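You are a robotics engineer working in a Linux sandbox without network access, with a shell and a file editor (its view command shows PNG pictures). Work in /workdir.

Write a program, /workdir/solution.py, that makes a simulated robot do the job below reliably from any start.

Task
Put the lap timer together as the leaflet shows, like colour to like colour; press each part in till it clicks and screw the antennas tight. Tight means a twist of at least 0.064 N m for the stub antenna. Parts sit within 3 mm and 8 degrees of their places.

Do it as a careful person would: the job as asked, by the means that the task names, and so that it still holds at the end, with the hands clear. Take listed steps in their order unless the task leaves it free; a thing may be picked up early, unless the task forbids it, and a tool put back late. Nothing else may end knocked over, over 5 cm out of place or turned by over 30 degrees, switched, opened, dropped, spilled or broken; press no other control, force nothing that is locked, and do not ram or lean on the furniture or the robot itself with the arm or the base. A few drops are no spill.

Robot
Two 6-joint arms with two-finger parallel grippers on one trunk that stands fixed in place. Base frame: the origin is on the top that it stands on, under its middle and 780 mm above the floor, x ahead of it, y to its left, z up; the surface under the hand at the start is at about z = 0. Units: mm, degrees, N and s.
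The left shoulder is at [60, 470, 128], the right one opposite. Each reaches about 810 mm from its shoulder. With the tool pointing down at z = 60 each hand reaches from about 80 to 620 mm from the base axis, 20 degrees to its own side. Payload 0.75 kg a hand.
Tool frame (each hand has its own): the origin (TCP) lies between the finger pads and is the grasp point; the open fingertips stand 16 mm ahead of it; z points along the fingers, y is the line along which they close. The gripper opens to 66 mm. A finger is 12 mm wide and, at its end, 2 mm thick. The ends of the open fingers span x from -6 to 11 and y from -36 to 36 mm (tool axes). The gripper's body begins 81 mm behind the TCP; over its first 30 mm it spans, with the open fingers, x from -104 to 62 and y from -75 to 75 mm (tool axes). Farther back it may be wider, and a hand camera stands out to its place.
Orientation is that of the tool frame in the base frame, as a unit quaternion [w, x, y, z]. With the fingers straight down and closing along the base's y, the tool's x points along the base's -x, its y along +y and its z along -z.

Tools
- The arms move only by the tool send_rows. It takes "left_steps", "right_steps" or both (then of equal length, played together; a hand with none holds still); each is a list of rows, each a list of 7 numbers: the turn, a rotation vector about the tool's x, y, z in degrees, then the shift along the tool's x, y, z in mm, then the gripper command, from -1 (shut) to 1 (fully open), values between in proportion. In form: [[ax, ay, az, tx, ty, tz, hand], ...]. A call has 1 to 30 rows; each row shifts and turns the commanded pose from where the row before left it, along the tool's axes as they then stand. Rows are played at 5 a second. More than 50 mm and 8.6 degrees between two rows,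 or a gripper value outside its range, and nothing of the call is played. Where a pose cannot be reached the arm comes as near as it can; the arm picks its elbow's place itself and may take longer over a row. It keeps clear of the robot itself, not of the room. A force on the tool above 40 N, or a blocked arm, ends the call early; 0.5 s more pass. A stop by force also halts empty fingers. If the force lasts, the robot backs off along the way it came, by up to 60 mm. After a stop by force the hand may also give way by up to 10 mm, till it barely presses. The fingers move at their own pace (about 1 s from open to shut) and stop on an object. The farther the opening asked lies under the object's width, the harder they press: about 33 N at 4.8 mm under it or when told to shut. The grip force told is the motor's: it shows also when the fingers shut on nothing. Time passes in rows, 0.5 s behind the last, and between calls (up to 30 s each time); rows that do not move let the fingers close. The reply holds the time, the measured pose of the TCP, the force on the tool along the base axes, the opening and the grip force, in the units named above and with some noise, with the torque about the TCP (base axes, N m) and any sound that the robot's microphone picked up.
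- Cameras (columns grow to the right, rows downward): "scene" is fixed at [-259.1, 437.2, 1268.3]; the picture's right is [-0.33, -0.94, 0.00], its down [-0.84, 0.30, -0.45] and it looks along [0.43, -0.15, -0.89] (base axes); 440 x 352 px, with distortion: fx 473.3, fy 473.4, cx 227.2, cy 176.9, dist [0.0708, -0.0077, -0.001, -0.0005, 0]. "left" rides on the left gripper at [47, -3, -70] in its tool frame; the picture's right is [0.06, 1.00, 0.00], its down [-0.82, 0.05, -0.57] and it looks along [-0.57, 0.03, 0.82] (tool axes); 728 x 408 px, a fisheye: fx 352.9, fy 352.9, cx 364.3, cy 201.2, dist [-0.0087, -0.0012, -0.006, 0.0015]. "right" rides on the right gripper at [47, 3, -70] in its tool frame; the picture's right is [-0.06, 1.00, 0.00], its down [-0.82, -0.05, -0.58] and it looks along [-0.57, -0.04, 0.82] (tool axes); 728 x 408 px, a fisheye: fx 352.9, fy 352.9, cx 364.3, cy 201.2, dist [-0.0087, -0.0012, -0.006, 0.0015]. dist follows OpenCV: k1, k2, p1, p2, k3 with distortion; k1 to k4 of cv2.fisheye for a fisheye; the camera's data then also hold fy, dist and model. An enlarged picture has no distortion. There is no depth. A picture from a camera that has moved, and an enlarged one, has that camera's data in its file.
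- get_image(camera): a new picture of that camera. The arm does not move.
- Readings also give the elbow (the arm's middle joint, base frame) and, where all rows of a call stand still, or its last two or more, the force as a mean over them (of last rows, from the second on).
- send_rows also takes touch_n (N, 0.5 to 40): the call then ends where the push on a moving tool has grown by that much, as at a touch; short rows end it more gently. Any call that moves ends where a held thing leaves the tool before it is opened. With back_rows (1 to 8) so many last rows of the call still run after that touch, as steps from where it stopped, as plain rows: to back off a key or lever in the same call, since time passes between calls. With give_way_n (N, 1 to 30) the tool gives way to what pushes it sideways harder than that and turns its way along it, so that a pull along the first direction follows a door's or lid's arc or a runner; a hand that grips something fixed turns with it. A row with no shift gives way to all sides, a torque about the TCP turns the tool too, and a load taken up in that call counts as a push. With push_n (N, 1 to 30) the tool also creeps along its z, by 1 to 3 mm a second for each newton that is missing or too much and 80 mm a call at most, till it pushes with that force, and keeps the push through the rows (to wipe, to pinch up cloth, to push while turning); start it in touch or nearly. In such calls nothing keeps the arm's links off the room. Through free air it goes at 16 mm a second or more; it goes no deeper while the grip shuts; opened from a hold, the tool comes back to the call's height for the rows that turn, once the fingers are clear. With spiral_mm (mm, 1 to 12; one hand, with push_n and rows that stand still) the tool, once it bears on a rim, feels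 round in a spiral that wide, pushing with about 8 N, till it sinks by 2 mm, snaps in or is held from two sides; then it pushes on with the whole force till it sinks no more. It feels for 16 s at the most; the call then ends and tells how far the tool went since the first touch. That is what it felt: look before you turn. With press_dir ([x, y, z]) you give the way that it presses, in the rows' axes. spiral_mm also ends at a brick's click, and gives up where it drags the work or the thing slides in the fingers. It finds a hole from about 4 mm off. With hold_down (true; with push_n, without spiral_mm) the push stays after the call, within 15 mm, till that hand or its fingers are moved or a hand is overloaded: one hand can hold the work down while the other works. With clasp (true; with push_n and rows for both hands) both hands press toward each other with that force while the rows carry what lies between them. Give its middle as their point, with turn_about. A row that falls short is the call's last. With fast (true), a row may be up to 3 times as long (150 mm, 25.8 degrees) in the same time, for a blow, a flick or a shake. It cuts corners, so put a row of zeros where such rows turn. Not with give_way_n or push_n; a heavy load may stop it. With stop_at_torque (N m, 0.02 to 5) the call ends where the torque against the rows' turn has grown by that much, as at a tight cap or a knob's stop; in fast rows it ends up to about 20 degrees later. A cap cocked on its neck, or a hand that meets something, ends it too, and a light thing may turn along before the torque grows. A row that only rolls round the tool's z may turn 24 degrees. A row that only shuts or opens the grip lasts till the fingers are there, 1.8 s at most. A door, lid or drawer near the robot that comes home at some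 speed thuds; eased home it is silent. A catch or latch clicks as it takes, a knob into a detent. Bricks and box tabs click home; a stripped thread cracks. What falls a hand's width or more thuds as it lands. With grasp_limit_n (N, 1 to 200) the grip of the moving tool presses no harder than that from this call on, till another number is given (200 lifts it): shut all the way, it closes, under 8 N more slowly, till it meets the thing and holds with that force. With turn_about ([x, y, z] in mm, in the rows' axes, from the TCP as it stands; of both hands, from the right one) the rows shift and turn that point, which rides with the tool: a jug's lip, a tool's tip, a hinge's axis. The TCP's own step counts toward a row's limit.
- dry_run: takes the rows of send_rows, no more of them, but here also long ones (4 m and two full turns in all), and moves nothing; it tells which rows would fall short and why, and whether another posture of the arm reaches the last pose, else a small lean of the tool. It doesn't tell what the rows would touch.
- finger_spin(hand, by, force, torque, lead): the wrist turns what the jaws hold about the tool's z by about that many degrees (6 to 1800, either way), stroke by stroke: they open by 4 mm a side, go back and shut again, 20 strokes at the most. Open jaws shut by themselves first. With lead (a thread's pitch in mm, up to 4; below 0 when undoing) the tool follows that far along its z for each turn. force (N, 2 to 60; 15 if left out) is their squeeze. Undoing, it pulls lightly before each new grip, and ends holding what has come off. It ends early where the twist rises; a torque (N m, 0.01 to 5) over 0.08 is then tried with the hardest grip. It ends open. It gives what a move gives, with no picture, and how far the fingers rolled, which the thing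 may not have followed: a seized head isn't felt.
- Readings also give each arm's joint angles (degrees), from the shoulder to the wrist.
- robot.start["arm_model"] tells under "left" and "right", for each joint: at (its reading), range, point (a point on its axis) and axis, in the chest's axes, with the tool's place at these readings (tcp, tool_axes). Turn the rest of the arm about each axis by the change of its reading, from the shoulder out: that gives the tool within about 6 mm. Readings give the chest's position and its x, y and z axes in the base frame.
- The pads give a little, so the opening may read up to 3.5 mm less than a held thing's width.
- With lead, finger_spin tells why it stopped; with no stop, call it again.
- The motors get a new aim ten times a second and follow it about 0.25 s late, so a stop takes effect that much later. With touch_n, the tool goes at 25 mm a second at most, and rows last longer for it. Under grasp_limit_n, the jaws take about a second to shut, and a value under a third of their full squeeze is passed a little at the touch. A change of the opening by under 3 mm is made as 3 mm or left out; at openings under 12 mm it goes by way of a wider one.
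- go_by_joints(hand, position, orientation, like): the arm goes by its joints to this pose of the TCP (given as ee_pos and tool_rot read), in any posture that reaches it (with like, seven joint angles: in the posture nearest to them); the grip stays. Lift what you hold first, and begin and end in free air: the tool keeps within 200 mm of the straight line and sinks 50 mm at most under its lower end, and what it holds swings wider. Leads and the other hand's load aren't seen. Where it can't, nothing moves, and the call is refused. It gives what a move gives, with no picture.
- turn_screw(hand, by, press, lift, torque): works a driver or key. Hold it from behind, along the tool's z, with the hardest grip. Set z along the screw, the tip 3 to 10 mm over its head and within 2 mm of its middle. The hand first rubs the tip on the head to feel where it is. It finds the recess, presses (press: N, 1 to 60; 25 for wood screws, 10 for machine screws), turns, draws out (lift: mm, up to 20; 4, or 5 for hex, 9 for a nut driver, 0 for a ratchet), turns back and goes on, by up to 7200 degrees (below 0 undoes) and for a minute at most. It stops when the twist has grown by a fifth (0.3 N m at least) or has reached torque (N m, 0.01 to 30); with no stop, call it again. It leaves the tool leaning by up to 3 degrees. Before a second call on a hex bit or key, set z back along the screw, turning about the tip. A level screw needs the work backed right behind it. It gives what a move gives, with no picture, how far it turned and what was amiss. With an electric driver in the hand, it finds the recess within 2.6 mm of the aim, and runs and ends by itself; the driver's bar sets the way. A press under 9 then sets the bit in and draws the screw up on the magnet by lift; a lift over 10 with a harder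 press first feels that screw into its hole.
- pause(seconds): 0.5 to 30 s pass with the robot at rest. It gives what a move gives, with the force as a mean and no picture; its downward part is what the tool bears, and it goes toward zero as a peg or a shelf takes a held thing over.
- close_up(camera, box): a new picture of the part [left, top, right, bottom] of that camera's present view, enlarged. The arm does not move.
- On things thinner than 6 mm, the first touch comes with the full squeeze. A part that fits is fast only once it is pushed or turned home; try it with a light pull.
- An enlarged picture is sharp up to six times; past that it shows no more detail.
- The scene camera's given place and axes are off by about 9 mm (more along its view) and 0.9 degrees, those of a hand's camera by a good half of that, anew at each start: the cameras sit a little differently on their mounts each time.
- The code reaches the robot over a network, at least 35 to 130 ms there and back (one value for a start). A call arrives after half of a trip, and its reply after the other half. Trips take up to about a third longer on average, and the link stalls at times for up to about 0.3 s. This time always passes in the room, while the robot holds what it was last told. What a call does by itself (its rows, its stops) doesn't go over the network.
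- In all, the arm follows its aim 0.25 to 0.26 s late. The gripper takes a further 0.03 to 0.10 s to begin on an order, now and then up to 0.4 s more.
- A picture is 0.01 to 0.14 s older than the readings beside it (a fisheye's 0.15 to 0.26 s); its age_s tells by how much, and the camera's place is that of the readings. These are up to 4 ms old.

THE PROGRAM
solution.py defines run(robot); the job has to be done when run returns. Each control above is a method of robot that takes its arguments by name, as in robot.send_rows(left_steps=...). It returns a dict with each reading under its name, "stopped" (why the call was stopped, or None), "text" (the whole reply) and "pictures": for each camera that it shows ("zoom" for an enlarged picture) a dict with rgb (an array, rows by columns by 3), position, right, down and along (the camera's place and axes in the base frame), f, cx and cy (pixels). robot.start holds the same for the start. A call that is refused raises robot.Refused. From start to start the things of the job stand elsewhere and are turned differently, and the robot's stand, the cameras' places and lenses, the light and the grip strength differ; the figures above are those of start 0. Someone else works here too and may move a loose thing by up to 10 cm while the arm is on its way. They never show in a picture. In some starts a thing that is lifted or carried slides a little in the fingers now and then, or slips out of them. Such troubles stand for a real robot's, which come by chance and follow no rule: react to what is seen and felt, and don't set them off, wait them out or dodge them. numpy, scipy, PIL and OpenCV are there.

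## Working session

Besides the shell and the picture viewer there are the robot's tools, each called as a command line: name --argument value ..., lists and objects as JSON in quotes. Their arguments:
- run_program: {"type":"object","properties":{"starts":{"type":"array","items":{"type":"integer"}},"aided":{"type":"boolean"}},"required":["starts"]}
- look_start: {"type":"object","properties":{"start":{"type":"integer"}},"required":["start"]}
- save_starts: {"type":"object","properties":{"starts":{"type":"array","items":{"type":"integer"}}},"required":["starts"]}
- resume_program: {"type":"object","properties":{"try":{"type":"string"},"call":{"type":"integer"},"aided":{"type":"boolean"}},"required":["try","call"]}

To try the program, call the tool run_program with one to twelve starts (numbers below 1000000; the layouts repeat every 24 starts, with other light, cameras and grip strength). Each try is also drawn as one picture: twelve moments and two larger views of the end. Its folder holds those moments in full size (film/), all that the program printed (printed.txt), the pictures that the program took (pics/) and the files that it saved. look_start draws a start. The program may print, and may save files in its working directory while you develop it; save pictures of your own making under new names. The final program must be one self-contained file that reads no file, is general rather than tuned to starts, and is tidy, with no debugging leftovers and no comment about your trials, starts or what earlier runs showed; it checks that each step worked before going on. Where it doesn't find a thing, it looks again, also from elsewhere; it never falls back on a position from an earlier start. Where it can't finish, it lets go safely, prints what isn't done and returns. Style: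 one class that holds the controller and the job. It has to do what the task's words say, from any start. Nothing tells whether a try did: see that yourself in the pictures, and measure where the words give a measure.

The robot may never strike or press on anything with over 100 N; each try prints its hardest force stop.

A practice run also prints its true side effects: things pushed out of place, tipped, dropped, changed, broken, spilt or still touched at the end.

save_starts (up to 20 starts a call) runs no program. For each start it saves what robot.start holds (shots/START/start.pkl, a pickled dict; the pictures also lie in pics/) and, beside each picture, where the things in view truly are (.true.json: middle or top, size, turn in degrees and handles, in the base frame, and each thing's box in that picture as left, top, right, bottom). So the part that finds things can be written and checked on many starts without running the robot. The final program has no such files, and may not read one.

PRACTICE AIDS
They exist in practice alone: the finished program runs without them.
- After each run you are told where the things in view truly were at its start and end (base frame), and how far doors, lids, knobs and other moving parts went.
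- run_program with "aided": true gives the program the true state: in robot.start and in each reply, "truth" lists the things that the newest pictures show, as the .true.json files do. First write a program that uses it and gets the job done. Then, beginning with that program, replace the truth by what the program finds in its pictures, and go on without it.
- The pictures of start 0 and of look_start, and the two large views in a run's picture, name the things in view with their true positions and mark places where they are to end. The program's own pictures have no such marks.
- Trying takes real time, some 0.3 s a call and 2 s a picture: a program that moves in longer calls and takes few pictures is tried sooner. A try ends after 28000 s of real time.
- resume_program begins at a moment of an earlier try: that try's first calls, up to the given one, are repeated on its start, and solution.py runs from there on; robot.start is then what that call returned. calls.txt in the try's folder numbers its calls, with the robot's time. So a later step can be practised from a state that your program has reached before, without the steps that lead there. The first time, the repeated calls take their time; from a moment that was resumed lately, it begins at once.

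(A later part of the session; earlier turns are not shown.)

```bash
cd /workdir/dev; sed -n 1,440p p3_job.py
```

```text
# The job

JOINTS = [0, 1, 3, 4, 5, 6]
FRICTION = np.array([0.13, 0.45, 0.3, 0.1, 0.15, 0.08])
PINCH, TIPS = frame((0, 0, 9)), frame((-4, 0, -16))
DETOUR, CRAMPED = 90, 400
SNUG = (0.4, 0.6, 0.4, 0.6, 0.7, 0.6)
SLIDES = ((0.93, 1.1, SNUG, (3, 5, 7, 9)), (0.75, 1.25, (0.6, 0.7, 1, 1.5, 5, 2), (-4, 0, 4, 8), (-4, 4)),
          (0.55, 1.25, (2, 0.7, 2, 1.5, 5, 2), (-6, 0, 7), range(-96, 97, 12), (25,)))
PARKED = frame((300, -420, 260)) @ DOWN
SURVEY = [frame(spot, (0, tilt, 0)) @ DOWN for spot, tilt in (((370, 400, 260), 10), ((220, 170, 250), 15),
                                                              ((350, 90, 260), 10), ((410, 130, 260), -15))]


class LapTimerJob:
    """Controls the left arm and does the job. A step that goes wrong raises RuntimeError and is tried again."""

    def __init__(self, robot):
        self.robot, start = robot, robot.start
        self.arm = start["arm_model"]["left"]
        joints = np.array(self.arm["point"] + [self.arm["tcp"]])
        self.shoulder = joints[1] + start["chest position"]
        self.links = norm(np.diff(joints[[1, 3, 5, 7]], axis=0), axis=1)
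        self.held, self.hold, self.grip, self.slack, self.clicked = None, None, 1.0, np.zeros(6), False
        self.take_readings(start)
        self.nominal_mount = self.mount = inv(self.read) @ camera_pose(start["pictures"]["left"])
        self.lean, self.rise, self.levels, self.gain = np.zeros(3), 0.0, [], None

        self.base, self.rack, self.hood = timer_base(), parts_rack(), hood()
        self.antennas = [antenna(*post) for post in POSTS]
        self.parts = [*map(card, SLOTS), processor(), beeper(), *map(cell, HOLDERS), self.hood, *self.antennas]
        for part in self.parts:
            if part.cradle is not None:
                part.on, part.pose, part.missing = self.rack, part.cradle, False
        self.hand = SimpleNamespace()
        trunk = [block(*self.shoulder[:2], 220, 220, 0, 85, 40), lathe(*self.shoulder[:2], [(70, 0), (70, 160)], 8),
                 lathe(0, 0, [(70, 0), (70, 600)], 8)]
        self.room = [thing("robot", [(points, "black", 0) for points in trunk], pose=frame())]

    # The arm

    def take_readings(self, reply):
        self.reply, self.width = reply, reply["left_width"]
        self.read = self.reading("left")

    def reading(self, side):
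        turn = Rotation.from_quat(np.roll(self.reply[side + "_tool_rot"], -1))
        return frame(self.reply[side + "_ee_pos"], turn.as_matrix())

    def bearing(self, pose):
        return np.degrees(np.arctan2(pose[1, 3] - self.shoulder[1], pose[0, 3] - self.shoulder[0]))

    def levelled(self, pose, sign=1):
        """A pose as read, corrected for the lean and height that the pictures showed; sign -1 is the way back."""
        lean = frame(turn=sign * apply(spin(self.bearing(pose)), self.lean))
        return frame(pose[:3, 3] + sign * self.rise * UP, (lean @ pose)[:3, :3])

    @property
    def tool(self):
        return self.levelled(self.read)

    def jacobian(self):
        chain, columns = frame(self.reply["chest position"]), []
        for j in JOINTS:
            axis, point = np.array(self.arm["axis"][j]), np.array(self.arm["point"][j])
            now = chain[:3, :3] @ axis
            columns.append(np.r_[np.radians(np.cross(now, self.read[:3, 3] - apply(chain, point))), now])
            turn = self.reply["left_joint angles"][j] - self.arm["at"][j]
            chain = chain @ frame(point) @ frame(turn=axis * turn) @ frame(-point)
        return np.array(columns).T

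    def line(self, start, goal, step):
        """Poses along a straight line, with the wrist turned the way that stays inside its range."""
        ends = [np.r_[p[:3, 3], plumb(-p[:3, 2]), wrap(heading(p @ DOWN) - self.bearing(p))] for p in (start, goal)]
        count = max(1, int(np.ceil(norm(ends[1][:3] - ends[0][:3]) / step)))
        while True:
            poses = np.array([frame(v[:3], v[3:6]) @ spin(v[6] + self.bearing(frame(v[:3]))) @ DOWN
                              for v in np.linspace(*ends, count + 1)])
            turn = np.degrees(Rotation.from_matrix((inv(poses[:-1]) @ poses[1:])[:, :3, :3]).magnitude()).max()
            if turn < 8.5:
                return poses
            count = int(count * turn / 8.5) + 1

    def rows(self, poses):
        steps = [twist(inv(a) @ b).tolist() for a, b in zip(poses, poses[1:])]
        return [step[3:] + step[:3] + [self.grip] for step in steps]

    def still(self, count):
        return [[0.0] * 6 + [self.grip]] * count

    def send(self, rows, **options):
        """Play rows; tells whether they all ran."""
        for first in range(0, len(rows), 30):
            self.take_readings(self.robot.send_rows(left_steps=rows[first:first + 30], **options))
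            self.clicked = self.clicked or "snap" in self.reply["text"]
            if self.reply["stopped"]:
                self.slack[:] = 0
                return False
        return True

    def within_reach(self, pose):
        """A pose or, where the arm is too short for it, the same place with the hand leant towards the shoulder."""
        upper, fore, hand = self.links
        for _ in range(40):
            reach = pose[:3, 3] - hand * pose[:3, 2] - self.shoulder
            if norm(reach) > upper + fore - 6:
                pose = shifted(pose, np.r_[0, 0, 0, 0.5 * unit(np.cross(pose[:3, 2], reach))])
        return pose

    def move(self, goal, step=40, hold=1, touching=False):
        """Go straight to a pose. On short ways each joint is first sent on by as much as friction holds it back."""
        start, goal, jacobian = self.read, self.within_reach(self.levelled(goal, -1)), self.jacobian()
        turns = np.linalg.solve(jacobian, gap(goal, start))
        way = np.clip(turns * np.maximum(norm(jacobian[:3], axis=0), 0.6) / 0.8, -1, 1) * (np.abs(turns).max() < 15)
        lead = np.abs(way) * (np.sign(way) * FRICTION - self.slack)
        begin, end = (shifted(pose, jacobian @ lead) for pose in (start, goal))
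        ran = self.send(self.rows([start, *self.line(begin, end, step)]) + self.still(hold))
        self.check_grip()
        if not ran:
            raise RuntimeError("the arm met something on its way")
        turns, left = (np.linalg.solve(self.jacobian(), gap(goal, pose)) for pose in (start, self.read))
        self.slack = self.slack + lead + left
        if not touching:
            followed = np.sign(turns) * (turns - left) > 0.08
            self.slack = np.where(followed, np.sign(turns) * FRICTION, np.clip(self.slack, -FRICTION, FRICTION))

    def bears(self):
        return self.reply["left_force"][2] > 13

    def settle(self, goal, within):
        """Creep up to a pose till the readings agree with it, or till the hand bears on something."""
        for _ in range(6):
            self.move(goal, 8)
            if norm(gap(goal, self.tool)[:3] * (1, 1, 0.5)) < within or self.bears():
                break

    def set_grip(self, width, force=200):
        self.grip = float(np.clip(width / 33 - 1, -1, 1))
        self.send(self.still(3), grasp_limit_n=force)

    def check_grip(self):
        part = self.held
        if part and self.reply["stopped"]:
            self.send(self.still(4))
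        if part and self.width < part.size - 6:
            self.lose(part)
            raise RuntimeError(f"the {part.name} slipped out of the fingers")

    def park_right_arm(self):
        start = self.reading("right")
        way = gap(PARKED, start)
        count = 1 + int(max(norm(way[:3]) / 45, norm(way[3:]) / 8))
        poses = [shifted(start, change) for change in np.linspace(0, way, count + 1)]
        self.take_readings(self.robot.send_rows(right_steps=self.rows(poses)[:30]))

    # What is where

    def pose_of(self, item):
        if item.on is None:
            return item.pose
        carrier = self.tool if item.on is self.hand else item.on.pose
        return None if carrier is None else carrier @ item.pose

    def put(self, item, pose, on=None):
        item.on, item.missing = on, pose is None
        item.pose = pose if on is None else inv(self.tool if on is self.hand else on.pose) @ pose
        self.held = next((part for part in self.parts if part.on is self.hand), None)

    def lose(self, item):
        """Mark a thing as missing. The base and the rack keep their poses, so that the hand still keeps clear of them."""
        item.last_seen, item.missing = self.pose_of(item), True
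        if item is not self.base and item is not self.rack:
            self.put(item, None)

    def load(self, holder):
        return [part for part in self.parts if part.on is holder]

    def whole(self, item):
        """The model of a thing together with the parts that it holds."""
        load = [solid for part in self.load(item) for solid in moved(part.model.solids, part.pose)]
        return shape(item.model.solids + load) if load else item.model

    def known(self, *but):
        items = [self.base, self.rack, *self.parts, *self.room]
        return [item for item in items if not any(item is other for other in but) and self.pose_of(item) is not None]

    # Keeping clear

    def posture(self, poses):
        """The elbow's and the wrist's place for tool poses, and a cost for nearing the ends of the joints' ranges."""
        upper, fore, hand = self.links
        axes = (self.levelled(poses[-1], -1) @ inv(poses[-1]))[:3, :3] @ poses[:, :3, :3]
        wrist = poses[:, :3, 3] - hand * axes[..., 2]
        reach = wrist - self.shoulder
        span = norm(reach, axis=1)
        sink = angle(reach, UP) - np.degrees(np.arccos(np.clip((upper ** 2 + span ** 2 - fore ** 2) / (2 * upper * span), -1, 1)))
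        radians = np.radians(sink)[:, None]
        elbow = self.shoulder + upper * (unit(reach * (1, 1, 0)) * np.sin(radians) + UP * np.cos(radians))
        bend = angle(wrist - elbow, axes[..., 2])
        roll = angle(np.cross(wrist - elbow, axes[..., 2]), axes[..., 1])
        beyond = [span - upper - fore + 12, 3 * (sink - 75), 25 - bend, 3 * (bend - 118), 0.4 * (roll - 145),
                  0.8 * (30 - reach @ (0.974, 0.225, 0))]
        return elbow, wrist, (np.maximum(beyond, 0) ** 2).sum(0) + 2e-4 * roll ** 2

    def crowding(self, poses, width, room, load=(), but=(), sag=0.0):
        """A cost for each tool pose: the arm, the hand or its load comes closer to something than room, or strains."""
        def penalty(intrusion):
            return np.maximum(intrusion, 0) ** 2 + 12 * np.maximum(intrusion - room + 1.5, 0) ** 2

        poses = np.array(poses)
        hand = hand_points(round(width))
        points = np.vstack([hand, np.reshape(load, (-1, 3))])
        elbow, wrist, cost = self.posture(poses)
        points = points @ poses[:, :3, :3].transpose(0, 2, 1) + poses[:, None, :3, 3]
        cost += np.maximum(55 - 0.5 * norm(points[:, :len(hand), :2] - self.shoulder[:2], axis=2).min(1), 0) ** 2
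        points = np.concatenate([np.linspace(elbow, wrist, 6, axis=1), points], 1) - sag * UP
        margins = np.r_[90, [45] * 5, np.clip(-0.08 * hand[:, 2], 0, 8), np.zeros(len(load))] + room
        cost += penalty((margins - 2 - points[..., 2]).max(1))
        for item in self.known(self.held, *but):
            own = apply(inv(self.pose_of(item)), points)
            doubt = 12 if item.name in ("leaflet", "wall") else 0
            low, high = item.model.points.min(0), item.model.points.max(0)
            pose_index, point_index = np.nonzero(np.maximum(low - own, own - high).max(2) < margins + doubt)
            sides = own[pose_index, point_index] @ item.model.planes[:, :3].T + item.model.planes[:, 3]
            distance = np.maximum.reduceat(sides, item.model.first, axis=1).min(1)
            intrusion = np.zeros(len(poses))
            np.maximum.at(intrusion, pose_index, margins[point_index] + doubt - distance)
            cost += penalty(intrusion)
        return cost

    def burden(self):
        return apply(self.held.pose, skin(self.held.model)) if self.held else ()

    def travel(self, goal):
        """Go up, across and down to a pose, by the lowest way that keeps clear of everything known if the arm sags."""
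        def raised(pose, height):
            return lifted(pose, max(0.0, height - pose[2, 3]))

        start, width, load = self.tool, max(self.width, 33 * (self.grip + 1)), self.burden()
        middle = frame((270, 250, 0), (0, 0, heading(goal @ DOWN))) @ DOWN
        sag, best = min(18, 0.2 * norm(gap(goal, start))), None
        for detour, height in product(([], [middle]), range(60, 261, 20)):
            stops = [raised(pose, height) for pose in (start, *detour, goal)]
            poses = np.vstack([self.line(a, b, 20) for a, b in zip(stops, stops[1:])])
            cost = norm(self.crowding(poses, width, 22, load, sag=sag)) + 0.1 * height + 30 * len(detour)
            if best is None or cost < best[0]:
                best = cost, stops
            if best[0] < 0.1 * height + 10:
                break
        for stop in best[1]:
            if min(norm(gap(stop, self.tool)), norm(gap(stop, goal))) > 4:
                self.move(stop, hold=0)
        self.move(goal, hold=2)
        self.recall_level()

    # Seeing

    def look(self, box=NEAR):
        picture = self.robot.close_up(camera="left", box=box)["pictures"]["zoom"]
        if self.gain is None:
            self.gain = white_balance(picture["rgb"])
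        view = make_view(picture, self.gain)
        self.read = camera_pose(picture) @ inv(self.nominal_mount)
        view.camera, view.fingers = self.tool @ self.mount, shape(finger_solids(self.width))
        return view

    def calibrate_mount(self):
        """Find out how the camera sits on the hand, from the fingers in its picture."""
        view, spread = self.look(), np.diag(np.square([5, 5, 5, 0.3, 0.3, 0.3]))
        tries = [fit(view, view.fingers, inv(self.nominal_mount @ frame((0, 0, depth))), spread, search=70)
                 for depth in range(-12, 13, 4)]
        found = fit(view, view.fingers, max(tries, key=lambda t: t.score).pose, spread)
        self.mount = inv(found.pose)
        return found.score > 0.75

    def backdrop(self, view, item):
        others = self.known(item, *self.load(item))
        return [(view.fingers, inv(self.mount))] + [(o.model, inv(view.camera) @ self.pose_of(o)) for o in others]

    def refit(self, view, part, pose, spread, search):
        """Fit a part near a pose in the base frame; a round part keeps its turn about its axis."""
        free = np.where(np.arange(-3, 3) == part.axis, 0.01, 1)
        found = fit(view, part.model, inv(view.camera) @ pose, spread * np.outer(free, free), self.backdrop(view, part), search)
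        found.pose = view.camera @ found.pose
        return found

    def recall_level(self):
        """Take the lean and height last seen from about this pose; gives how many degrees that may be off."""
        def distance(level):
            return norm(level[0][:3, 3] - self.read[:3, 3]) + 0.6 * angle(level[0][:3, 0], self.read[:3, 0])

        if not self.levels:
            return 4.0
        level = min(reversed(self.levels), key=lambda level: distance(level) // 60)
        self.lean, self.rise = level[1:]
        return 0.4 + 0.008 * distance(level)

    def level_on(self, view, holder, seen):
        """Take the pose in which the camera sees the base or the rack. They stand level, which levels the readings."""
        self.lean = self.lean - apply(spin(-self.bearing(self.read)), plumb((self.tool @ self.mount @ seen)[:3, 2]))
        self.rise -= (self.tool @ self.mount @ seen)[2, 3]
        self.levels.append((self.read, self.lean, self.rise))
        view.camera = self.tool @ self.mount
        pose = view.camera @ seen
        self.put(holder, frame((*pose[:2, 3], 0), (0, 0, heading(pose))))
        if holder.seen_close is None or norm(pose[:2, 3] - self.tool[:2, 3]) < 130:
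            holder.seen_close = holder.pose

    def locate(self, view, holder, search):
        """Refresh the pose of the base or the rack; gives how well the picture agrees, 1 where it hardly shows them."""
        def refit(doubt, shift, search, height=0):
            spread = leeway(holder.pose, frame(self.tool[:3, 3]), doubt * np.array([0, 0, 2, 1, 1, 0]))
            spread += leeway(holder.pose, holder.pose, (shift, shift, 0.1, 0.05, 0.05, shift / 3))
            return fit(view, model, inv(view.camera) @ lifted(holder.pose, height), spread, backdrop, search)

        doubt = self.recall_level()
        view.camera = self.tool @ self.mount
        model, backdrop = self.whole(holder), self.backdrop(view, holder)
        found = refit(doubt, 15 if search else 2, search)
        if found.count < 30:
            return 1.0
        if found.score < 0.6:
            others = [refit(doubt + 1.5, 15, search, height) for height in (-7, 0, 7)] if search else [refit(doubt, 5, 30)]
            found = max([found, *others], key=lambda f: (f.score - 0.08 * (f is not found)) * (f.count >= 30))
        if found.count < 90 and found.score < 0.55:
            return 1.0
        if found.score > 0.4:
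            self.level_on(view, holder, found.pose)
        return found.score

    def confirm(self, view, holder, search):
        """Refresh the pose of the base or the rack; tells whether it still stands about where it stood."""
        score = self.locate(view, holder, search)
        if score < (0.55 if search else 0.4):
            better, pose = self.seek(view, holder)
            if better > max(0.55, score + 0.1):
                if norm(gap(pose, holder.pose)) > 35:
                    return False
                self.level_on(view, holder, inv(view.camera) @ pose)
                return True
        return score > (0.4 if search else 0.25)

    def guesses(self, view, item):
        """Lists of poses to try for a thing.

        They lie around its known pose, stand in the rack's free cradles or in its seat, or put its key patch on a
        patch of that colour that nothing known accounts for.
        """
        if item.pose is not None:
            steps = range(-60, 61, 20)
            yield [item.pose @ frame((x, y, 0), (0, 0, yaw)) for x, y, yaw in product(steps, steps, range(-12, 13, 6))]
        elif item.cradle is not None and item.last_seen is not None:
            free = [part.cradle for part in self.parts if part.name == item.name and part.on is not self.rack]
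            yield from (leaning(self.rack.pose @ cradle) for cradle in free)
            yield leaning(self.base.pose @ lifted(item.seat, 4))
        keys = [item.key] if item.key else []
        keys += [(part.key[0], apply(part.pose, part.key[1]), part.key[2]) for part in self.load(item)]
        eye, others = view.camera[:3, 3], self.known(item, *self.load(item))
        for colour, point, area in [key for key in keys if key[0] != "black"][::-1][:4] or keys[-1:]:
            taken = [apply(self.pose_of(o), o.key[1]) - eye for o in others if o.key and o.key[0] == colour]
            for middle, pixels in blobs(view, colour):
                ray = rays_of(view, middle)
                way = view.camera[:3, :3] @ ray
                far = way[2] > -0.3 or norm((eye - way * eye[2] / way[2] - self.shoulder)[:2]) > 700
                if far or any(norm(np.cross(way, spot)) < 16 for spot in taken):
                    continue
                heights = {o.name: eye[2] + way[2] * cast(o.model, inv(view.camera) @ self.pose_of(o), ray[None])[0][0]
                           for o in others}
                floor = max(0.0, *(heights.pop(name, 0.0) for name in ("base", "rack", "hood")))
                size = pixels * ((floor - eye[2]) / way[2] / view.f) ** 2 * ray[2] ** 3 / area
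                if max(heights.get(o.name, 0) for o in self.room) > 25 or not 0.2 < size < 3:
                    continue
                for rest, span in item.rests:
                    poses = [lifted(spin(yaw) @ rest, floor) for yaw in range(0, span, 12)]
                    spots = [apply(pose, point) for pose in poses]
                    yield [frame(eye + way * (spot[2] - eye[2]) / way[2] - spot) @ pose for pose, spot in zip(poses, spots)]

    def seek(self, view, item):
        """Search a whole picture for a thing; gives the best score and pose."""
        def refine(pose, others, spans):
            spread = leeway(pose, frame(pose[:3, 3]), (8, 8, 4, 3, 3, 6))
            return fit(view, model, inv(view.camera) @ pose, spread, others, spans=spans)

        model, backdrop, best = self.whole(item), self.backdrop(view, item), (0.0, None)
        for poses in self.guesses(view, item):
            rough = [refine(pose, backdrop[:1], (int(view.f / 25), 4)) for pose in poses]
            for found in sorted(rough, key=merit)[-2:]:
                found = refine(view.camera @ found.pose, backdrop, (12, 8, 5, 3, 3, 3))
                pose = view.camera @ found.pose
                score = found.score * min(1.0, found.count / (0.6 * len(outline(view, model, found.pose, ()).points) + 10))
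                if item.last_seen is not None:
                    score -= min(0.1, 0.001 * norm(pose[:3, 3] - item.last_seen[:3, 3]))
                if score > best[0] and (item.pose is None or abs(heading(pose @ inv(item.pose))) < 30):
                    best = score, pose
            if best[0] > 0.7 and self.load(item):
                break
        return best

    def spot(self, view, item):
        score, pose = self.seek(view, item)
        if score < (0.55 if item.pose is None else 0.47):
            return False
        if item is self.base or item is self.rack:
            self.level_on(view, item, inv(view.camera) @ pose)
            self.locate(view, item, 0)
        else:
            seated = norm(gap(pose, self.base.pose @ item.seat)[:3]) < 10
            self.put(item, pose, self.base if seated else None)
        return True

    def add_pale_face(self, views, item, pale, wood, xs, ys, yaws):
        """Place a wall or the leaflet where its probe points best fall on pale and on wooden parts of the pictures."""
        probes, signs = np.array(pale + wood, float), np.r_[np.ones(len(pale)), -np.ones(len(wood))]
        spots, maps, scores = np.array(list(product(xs, ys, [0]))), [paleness(view) for view in views], []
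        for yaw in yaws:
            points = spots[:, None] + apply(spin(yaw), probes)
            scores.append(sum(sample(image, project(view, apply(inv(view.camera), points)), cv2.BORDER_CONSTANT) @ signs
                              for view, image in zip(views, maps)))
        turn, spot = np.unravel_index(np.argmax(scores), np.shape(scores))
        item.pose = frame(spots[spot], (0, 0, yaws[turn]))
        self.room.append(item)

    def map_room(self, views):
        offsets, along = (5, 12, 25), range(-300, 301, 30)
        face, desk = [(0, y, z) for y in along for z in offsets], [(-x, y, 0) for y in along for x in offsets]
        self.add_pale_face(views, wall(), face, desk, [350], range(580, 900, 3), range(86, 95))
        face = [(0.506 * z, y, z) for y in np.linspace(-205, 205, 11) for z in (3, 9, 30)]
        desk = [(-x, y, 0) for y in np.linspace(-205, 205, 11) for x in (4, 10, 18)]
        for side, z, offset in product((-1, 1), (4, 25, 50), (5, 14)):
            face.append((0.506 * z, side * (210 - offset), z))
            desk.append((0.506 * z, side * (210 + offset), z))
        self.add_pale_face(views, leaflet(), face, desk, range(340, 600, 5), range(0, 480, 8), range(-24, 25, 2))

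    def overview(self):
        """A wide picture, levelled on the base and the rack where it shows them."""
        view = self.look(WIDE)
        for holder in (self.base, self.rack):
            if holder.missing or self.locate(view, holder, 25) < 0.4:
```

```bash
cd /workdir/dev; sed -n 440,880p p3_job.py
```

```text
            if holder.missing or self.locate(view, holder, 25) < 0.4:
                self.spot(view, holder)
        return view

    def survey(self):
        views, calibrated = [], False
        for pose in SURVEY:
            self.move(pose)
            calibrated = calibrated or self.calibrate_mount()
            views.append(self.overview())
        self.map_room(views)
        for part in self.parts:
            if part.missing:
                score, pose = max((self.seek(view, part) for view in views), key=lambda result: result[0])
                if score > 0.55:
                    self.put(part, pose)

    def find(self, item):
        """Look for a thing around the place where it was last seen, then all over the desk."""
        last = item.last_seen
        places = [] if last is None else [(*last[:2, 3], yaw) for yaw in (0, 70, -70)]
        places += [(x, y, 0) for x, y in ((300, 290), (200, 160), (300, 30), (450, 60), (400, 230), (300, 460), (190, 300))]
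        if not self.held:
            self.grip = 1.0
        for x, y, yaw in places:
            poses = [backed(frame((x, y, 0), (a, b, 0)) @ spin(yaw + turn) @ DOWN, 200)
                     for a, b, turn in product((0, -15, 15, 30), (0, -15, 15, -30, 30), (0, -35))]
            slant = [0.01 * angle(pose[:3, 2], -UP) ** 2 for pose in poses]
            self.travel(poses[np.argmin(self.crowding(poses, 66, 18, self.burden()) + slant)])
            view = self.overview()
            if not item.missing or self.spot(view, item):
                return
        raise RuntimeError(f"the {item.name} was not found")

    # Taking parts

    def easiest(self, part, tools, width, limit=np.inf):
        """Of tool poses at a part or its place, the one with most room there and on the way in: its cost and index."""
        tools = np.array(tools)
        slant = angle(tools[:, :3, 2], -UP)
        costs = 0.03 * slant ** 2 + np.where(slant > 56, np.inf, 0) + 0.02 * angle(tools[:, :3, 0], self.read[:3, 0])
        for old in part.tried:
            costs += 60 * ((norm(tools[:, :3, 3] - old[:3, 3], axis=1) < 10) & (np.abs(tools - old)[:, :3, :3].max((1, 2)) < 0.2))
        for back, room, share in ((0, 5, 1), (25, 7, 0.3), (55, 10, 0.2)):
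            hopeful = costs < limit
            if hopeful.any():
                costs[hopeful] += share * self.crowding(backed(tools[hopeful], back), width, room, but=[part])
        return costs.min(), costs.argmin()

    def free_spot(self, part):
        """The place on the desk, in easy reach, that has most room for a part and the hand."""
        radius = norm(part.model.points[:, :2], axis=1).max()
        disc = skin(shape([(lathe(0, 0, [(radius, 20), (radius, 22)], 12), "black", 0)]))
        tools = np.array([frame((x, y, 30)) @ DOWN for x, y in product(range(160, 471, 15), range(-20, 561, 15))])
        stretch = np.abs(norm(tools[:, :2, 3] - self.shoulder[:2], axis=1) - 300)
        cost = self.crowding(tools, 40, 25, disc, [part]) + self.crowding(tools @ spin(90), 40, 25, disc, [part])
        return frame(tools[np.argmin(cost + 0.005 * stretch ** 2)][:3, 3] * (1, 1, 0))

    def laying(self, part, grip, spot, limit=np.inf):
        """The best way to lay a part that is held so on a spot, as upright as can be: its cost and the tool's pose."""
        best = limit, None
        for rest, _ in part.rests:
            tools = [spot @ spin(yaw) @ rest @ turn @ grip for yaw in range(0, 360, 45) for turn in part.turns]
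            tilt = 0.02 * angle(rest[:3, 2], UP) ** 2
            cost, index = self.easiest(part, tools, part.size + 6, best[0] - tilt)
            if cost + tilt < best[0]:
                best = cost + tilt, tools[index]
        return best

    def choose_shove(self, part, best):
        """A way to push a cell along its length into the open with the shut fingertips, if that beats the best grip."""
        pose = self.pose_of(part)
        pose = frame((*pose[:2, 3], 9), (0, 0, heading(pose)))
        plain = [turn @ grip.open for grip in part.grips if grip.cost < 10 for turn in part.turns]
        for side in (-1, 1):
            ways = np.array([frame((0, -42 * side, -1), (a, b, 0)) @ spin(yaw) @ DOWN @ TIPS
                             for a, b, yaw in product((0, -15, 15), range(-24, 25, 6), range(0, 360, 90))])
            costs = self.crowding(backed(pose @ ways, 35), 0, 5, but=[part]) + 0.03 * angle(ways[:, :3, 2], -UP) ** 2
            for length in range(0, 141, 20):
                shove = frame(side * length * pose[:3, 1])
                costs = np.maximum(costs, self.crowding(shove @ pose @ ways, 0, 5, but=[part]))
                way, core = ways[costs.argmin()], np.linspace((0, -40, 0), (0, 40, 0), 9)
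                end = shove @ pose @ way
                cost = max(costs.min(), self.crowding([end, backed(end, 40)], 0, 5, apply(inv(way), core), [part]).max())
                if cost > best.cost:
                    break
                cost += DETOUR + 0.3 * length + self.easiest(part, shove @ pose @ plain, 40, best.cost - cost)[0]
                if length and cost < best.cost:
                    best = SimpleNamespace(cost=cost, open=way, opening=0, shove=shove)
        return best

    def choose_grip(self, part):
        """The grip that best suits both where a part lies and its seat; where that is poor, one to lay it elsewhere."""
        pose, best = self.pose_of(part), SimpleNamespace(cost=3000, open=None)
        pose = lifted(pose, max(0.0, -apply(pose, part.model.points)[:, 2].min()))
        for detour in (False, True):
            spot = self.free_spot(part) if detour and best.cost > DETOUR else None
            for grip in sorted(part.grips, key=lambda grip: grip.cost):
                cost = DETOUR if detour else grip.cost
                if cost >= best.cost:
                    break
                taking, index = self.easiest(part, [pose @ turn @ grip.open for turn in part.turns], grip.opening, best.cost - cost)
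                cost, turn = cost + taking, part.turns[index]
                if cost >= best.cost:
                    continue
                if detour:
                    cost += self.laying(part, grip.shut, spot, best.cost - cost)[0]
                else:
                    seats = [self.base.pose @ part.seat @ turn @ grip.shut for turn in part.turns]
                    cost += self.easiest(part, seats, part.size + 5, best.cost - cost)[0]
                if cost < best.cost - 1e-6:
                    best = SimpleNamespace(cost=cost, open=turn @ grip.open, shut=turn @ grip.shut, opening=grip.opening, detour=detour)
        if best.cost > CRAMPED and part.name == "cell":
            best = self.choose_shove(part, best)
        if best.open is None:
            self.lose(part)
            raise RuntimeError(f"the {part.name} lies so that it cannot be gripped")
        return best

    def sight(self, part, search):
        """Take a close look at a part that is about to be gripped.

        In a hole it may have come to lean, and a row of like edges, as the hood's vents, may lock a fit one edge off.
        """
        def refit(pose, deviations, search):
            return self.refit(view, part, pose, leeway(pose, frame(apply(pose, part.key[1])), deviations), search)

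        view, holder = self.look(), part.on
        steady = holder is not None and self.confirm(view, holder, search)
        pose, loose = self.pose_of(part), np.array([10, 10, 4, part.rock, part.rock, 8]) * (1 if search > 25 else 0.4)
        found = refit(pose, (1.5, 1.5, 1, 0.7, 0.7, 2), 0) if steady else refit(pose, loose, search)
        if found.score < 0.85 and holder is None:
            found = max([found] + [refit(found.pose @ frame((0, y, 0)), loose, 0) for y in (-6, 6)], key=merit)
        elif found.score < 0.55:
            loose[3:5] = loose[2]
            other = max((refit(lean, loose, search) for lean in leaning(pose)), key=merit)
            if other.score > max(0.6, found.score + 0.15):
                found, steady = other, steady and holder is self.base
        if found.score < 0.45:
            self.lose(part)
            if holder is not None and not steady:
                self.lose(holder)
            raise RuntimeError(f"the {part.name} is not where it was")
        self.put(part, found.pose, holder if steady or holder is self.base else None)

    def reach_round(self, part, grip):
        """Bring the open fingers round a part, by sight."""
        part.tried.append(self.pose_of(part) @ grip)
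        self.move(backed(self.pose_of(part) @ grip, 24), 12)
        self.sight(part, 20)
        if self.width < part.size + 12:
            self.settle(backed(self.pose_of(part) @ grip, 20), 1)
        self.move(backed(self.pose_of(part) @ grip, 5), 12)
        for _ in range(3):
            if not self.bears():
                self.settle(self.pose_of(part) @ grip, 0.8)
            self.sight(part, 20)
            miss = norm(gap(self.pose_of(part) @ grip, self.tool)[:3])
            if miss < 1.5 or self.bears():
                break
        if miss > 3.5:
            raise RuntimeError(f"the hand did not get to the {part.name}")

    def approach(self, part):
        """Bring the open hand over a part and choose the grip; a loose part is looked for anew from there."""
        def hover():
            grip = self.choose_grip(part)
            self.grip = grip.opening / 33 - 1
            self.travel(backed(self.pose_of(part) @ grip.open, 55 if part.on else 85))
            return grip

        if part.on:
            part.on.pose = part.on.seen_close
        grip = hover()
        for _ in range(0 if part.on else 3):
            self.lose(part)
            views = self.overview(), self.look()
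            if not any(self.spot(view, part) for view in views[::-1]):
                raise RuntimeError(f"the {part.name} is not where it was")
            grip = hover()
            if norm(gap(part.pose, part.last_seen)[:3]) < 30:
                break
        return grip

    def pick(self, part):
        grip = self.approach(part)
        if part.on is None:
            self.move(backed(part.pose @ grip.open, 55), 12)
        self.sight(part, 70)
        self.reach_round(part, grip.open)
        if not grip.opening:
            for pose in self.line(self.pose_of(part) @ grip.open, grip.shove @ self.pose_of(part) @ grip.open, 5)[1:]:
                self.move(pose)
            self.put(part, grip.shove @ self.pose_of(part))
            self.move(backed(self.tool, 50))
            return
        self.set_grip(0)
        if abs(self.width + 1.3 - part.size) > 3:
            self.set_grip(grip.opening)
            raise RuntimeError(f"the fingers missed the {part.name}")
        miss = twist(inv(self.tool) @ self.pose_of(part) @ grip.open)
        self.hold = frame((miss[0], 0, miss[2]), (0, miss[4], 0)) @ inv(grip.shut)
        self.put(part, self.tool @ self.hold, self.hand)
        self.move(lifted(self.tool, 25), 8, 0)
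        if grip.detour:
            self.set_down()

    def check_hold(self, view):
        """Measure how the part sits in the fingers. A slide is believed where it fits the picture clearly better."""
        def refit(deviations, drop=0, swing=0, search=0):
            hold = frame(drop * self.tool[2, :3] * (-1, 0, -1)) @ PINCH @ frame(turn=(0, swing, 0)) @ inv(PINCH) @ self.hold
            return self.refit(view, part, self.tool @ hold, leeway(hold, PINCH, deviations), search)

        part = self.held
        found = refit(SNUG)
        if found.count < 40:
            part.pose = self.hold
            return True
        for enough, margin, deviations, *starts in SLIDES:
            if found.score < enough:
                best = max((refit(deviations, *start) for start in product(*starts)), key=merit)
                if best.score > 0.5 and merit(best) > margin * merit(found):
                    found, self.hold = best, inv(self.tool) @ best.pose
        if found.score > 0.35:
            self.put(part, found.pose, self.hand)
        return found.score > 0.35

    def let_go(self, part):
        self.set_grip(part.size + 6)
        self.move(backed(self.tool, 20), 8, 0)
        self.move(backed(self.tool, 30))

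    def set_down(self):
        """Lay the held part on a free spot of the desk."""
        part = self.held
        spot = self.free_spot(part)
        tool = self.laying(part, inv(part.pose), spot)[1]
        if tool is None:
            tool = lifted(spot, self.burden()[:, 2].max()) @ DOWN
        self.travel(lifted(tool, 50))
        self.overview()
        self.settle(lifted(tool, 15), 2)
        self.send(self.rows(self.line(self.read, lifted(self.read, -26), 2)), touch_n=5)
        self.put(part, self.pose_of(part))
        self.let_go(part)

    # Fitting parts

    def mouth(self):
        return self.base.pose @ lifted(self.held.seat, self.held.entry)

    def over(self, turn, step):
        """The tool's pose that holds the part, turned as it will sit, a step away from the mouth of its seat."""
        return self.mouth() @ step @ turn @ inv(self.held.pose)

    def gauge(self, search):
        """Look at the held part and the base together; gives how far the part is off the way into its seat, and its height."""
        part = self.held
        view = self.look(part.box)
        if not self.confirm(view, self.base, search):
            self.lose(self.base)
            raise RuntimeError("the base is not where it was")
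        if not self.check_hold(view):
            self.set_down()
            raise RuntimeError(f"the {part.name} has shifted in the fingers")
        offset = inv(self.mouth()) @ self.pose_of(part)
        return norm(offset[:2, 3] - np.clip(offset[:2, 3], 0, part.path[-1][:2, 3])), apply(offset, part.feet)[:, 2].max()

    def line_up(self, part):
        """Bring the held part close over its seat; gives the turn in which it will sit."""
        self.base.pose = self.base.seen_close
        cost, index = self.easiest(part, [self.over(turn, frame((0, 0, -part.entry))) for turn in part.turns], part.size + 5)
        if cost > CRAMPED:
            self.set_down()
            raise RuntimeError(f"the {part.name} cannot be fitted as it is held")
        turn = part.turns[index]
        self.travel(self.over(turn, frame(part.stations[0])))
        self.gauge(80)
        self.hold, self.clicked = part.pose, False
        for station in part.stations[1:]:
            self.settle(self.over(turn, frame(station)), 2)
            self.gauge(0)
        return turn

    def enter(self, part, turn):
        """Lower the held part lightly into the mouth of its seat; where it lands on the rim, lift it and aim anew."""
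        for x, y in part.aims:
            first, *others = [self.over(turn, frame((x, y, 0)) @ step) for step in part.path]
            self.settle(first, 0.45)
            for pose in others:
                self.move(pose, 1.5, touching=True)
            miss, height = self.gauge(0)
            if -2 < height < -0.4 and miss < part.slop / 2:
                self.move(lifted(self.tool, -3), 1.5, touching=True)
                miss, height = self.gauge(0)
            elif height < -2 and miss > 0.8 * part.slop:
                self.move(self.over(turn, part.path[-1]), 1.5, touching=True)
                miss, height = self.gauge(0)
            if self.clicked or height < -2 and miss < part.slop:
                return
        self.move(lifted(self.tool, 15), 5)
        raise RuntimeError(f"the {part.name} did not go into its place")

    def push(self, force):
        """Press downward with a force. The soft arm yields outward under load, so the press is aimed a little inward."""
        way = -UP - 0.3 * apply(spin(self.bearing(self.read)), (1, 0, 0))
        self.send([[0.0, 0.0, 0.0, *(1.2 * way @ self.tool[:3, :3]).tolist(), self.grip]] * 30, touch_n=force)
        self.check_grip()

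    def check_seat(self, part):
        """Look at a part that the hand has left on the base; gives how far it is from its seat."""
        view = self.look(part.box)
        self.locate(view, self.base, 20)
        pose = self.pose_of(part)
        found = self.refit(view, part, pose, leeway(pose, pose, (0.4, 0.4, 1, 2, 2, 2)), 12)
        if found.score > 0.5:
            self.put(part, found.pose, self.base)
        return norm(part.pose[:3, 3] - part.seat[:3, 3])

    def press_home(self, part):
        """Press with the shut fingertips on a part that stands in the mouth of its seat."""
        top = self.pose_of(part)[:3, 3] + part.model.points[:, 2].max() * UP
        tool = frame(top, (0, 0, heading(self.tool @ DOWN))) @ DOWN @ TIPS
        self.grip = -1.0
        self.settle(lifted(tool, 20), 2)
        self.check_seat(part)
        tool[:2, 3] += self.pose_of(part)[:2, 3] - top[:2]
        self.settle(lifted(tool, 3), 0.7)
        self.push(32)
        self.move(lifted(self.tool, 40), 12)

    def press_in(self, part):
        turn = self.line_up(part)
        self.enter(part, turn)
        if not self.clicked:
            self.push(part.push)
        if not self.clicked and self.gauge(0)[1] > -3.5:
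            self.move(lifted(self.tool, part.entry + 10), 5)
            raise RuntimeError(f"the {part.name} sticks in the mouth of its seat")
        self.put(part, self.base.pose @ part.seat @ turn if self.clicked else self.pose_of(part), self.base)
        part.done = self.clicked
        self.let_go(part)
        if not self.clicked:
            self.press_home(part)
            if not self.clicked:
                raise RuntimeError(f"the {part.name} did not click")
            part.pose, part.done = part.seat @ turn, True
        self.check_seat(part)

    def set_on_post(self, part):
        """Set an antenna on its post and start it on the thread."""
        turn = self.line_up(part)
        self.enter(part, turn)
        self.push(4)
        row = [*(-8 * part.pose[:3, 2]).tolist(), 0.0, 0.0, 0.0, self.grip]
        self.send([row] * 6, turn_about=part.pose[:3, 3].tolist(), stop_at_torque=0.06)
        self.put(part, lifted(self.base.pose @ part.seat @ turn, 2.5), self.base)
        self.let_go(part)

    def roll(self, degrees, step, **options):
        """Turn the hand about its own axis; gives how far it turned."""
        count, before = int(abs(degrees) / step) + 1, self.reply["left_joint angles"][6]
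        self.send([[0.0, 0.0, degrees / count, 0.0, 0.0, 0.0, self.grip]] * count, **options)
        return before - self.reply["left_joint angles"][6]

    def stroke(self, part, span, step, force, torque):
        """Take a new grip on an antenna and turn it; gives how far, and whether the twist rose to the torque."""
        self.roll(self.reply["left_joint angles"][6] - span / 2, 23)
        self.set_grip(0, force)
        if abs(self.width + 1 - part.size) > 4:
            self.set_grip(part.size + 18)
            self.lose(part)
            raise RuntimeError("the antenna left its post")
        turned = self.roll(span, step, stop_at_torque=torque)
        stiff = "torque" in (self.reply["stopped"] or "")
        self.set_grip(part.size + 9)
        return turned, stiff

    def screw_tight(self, part):
        grip = inv(part.pose) @ frame(part.pose[:3, 3], (0, 0, self.bearing(self.pose_of(part)))) @ part.grips[0].shut
        self.grip = (part.size + 9) / 33 - 1
        self.travel(backed(self.pose_of(part) @ grip, 40))
        self.sight(part, 30)
        self.reach_round(part, grip)
        total, tight = 0, False
        while not tight and total < 2000:
            turned, stiff = self.stroke(part, 220, 12, 18, 0.05)
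            total += turned
            tight = stiff and self.stroke(part, 40, 2, 28, 0.09)[1]
        self.put(part, self.base.pose @ part.seat, self.base)
        self.let_go(part)
        if not tight or self.check_seat(part) > 2.5:
            raise RuntimeError("the antenna did not come tight")
        part.done = True

    # The whole job

    def install(self, part):
        if self.base.missing:
            if self.held is self.hood:
                self.set_down()
            self.find(self.base)
        if self.pose_of(part) is None:
            self.find(self.rack if part.on is self.rack else part)
        if part is not self.held and not (part.threaded and part.on is self.base):
            self.pick(part)
        if part is self.held:
            self.set_on_post(part) if part.threaded else self.press_in(part)
        if part.threaded and part.on is self.base:
            self.screw_tight(part)

    def withdraw(self):
        if self.held:
            self.set_down()
        self.travel(SURVEY[0])

    def attempt(self, step, *arguments):
        """Try a step; where it goes wrong, say so and take the empty hand out of the way."""
        try:
            step(*arguments)
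            return True
        except (RuntimeError, self.robot.Refused) as trouble:
            print(f"Trouble: {trouble}.")
            if not self.held and self.tool[2, 3] < 150:
                self.send(self.rows(self.line(self.read, backed(self.read, 45), 12)))
            return False

    def run(self):
        self.park_right_arm()
        if any(self.attempt(self.survey) for _ in range(2)):
            for part in self.parts:
                for _ in range(8):
                    if not part.done:
                        self.attempt(self.install, part)
                if not part.done:
                    break
        any(self.attempt(self.withdraw) for _ in range(2))
        left = [part.name for part in self.parts if not part.done]
        print("Not fitted: " + ", ".join(left) + "." if left else "The lap timer is put together.")
```

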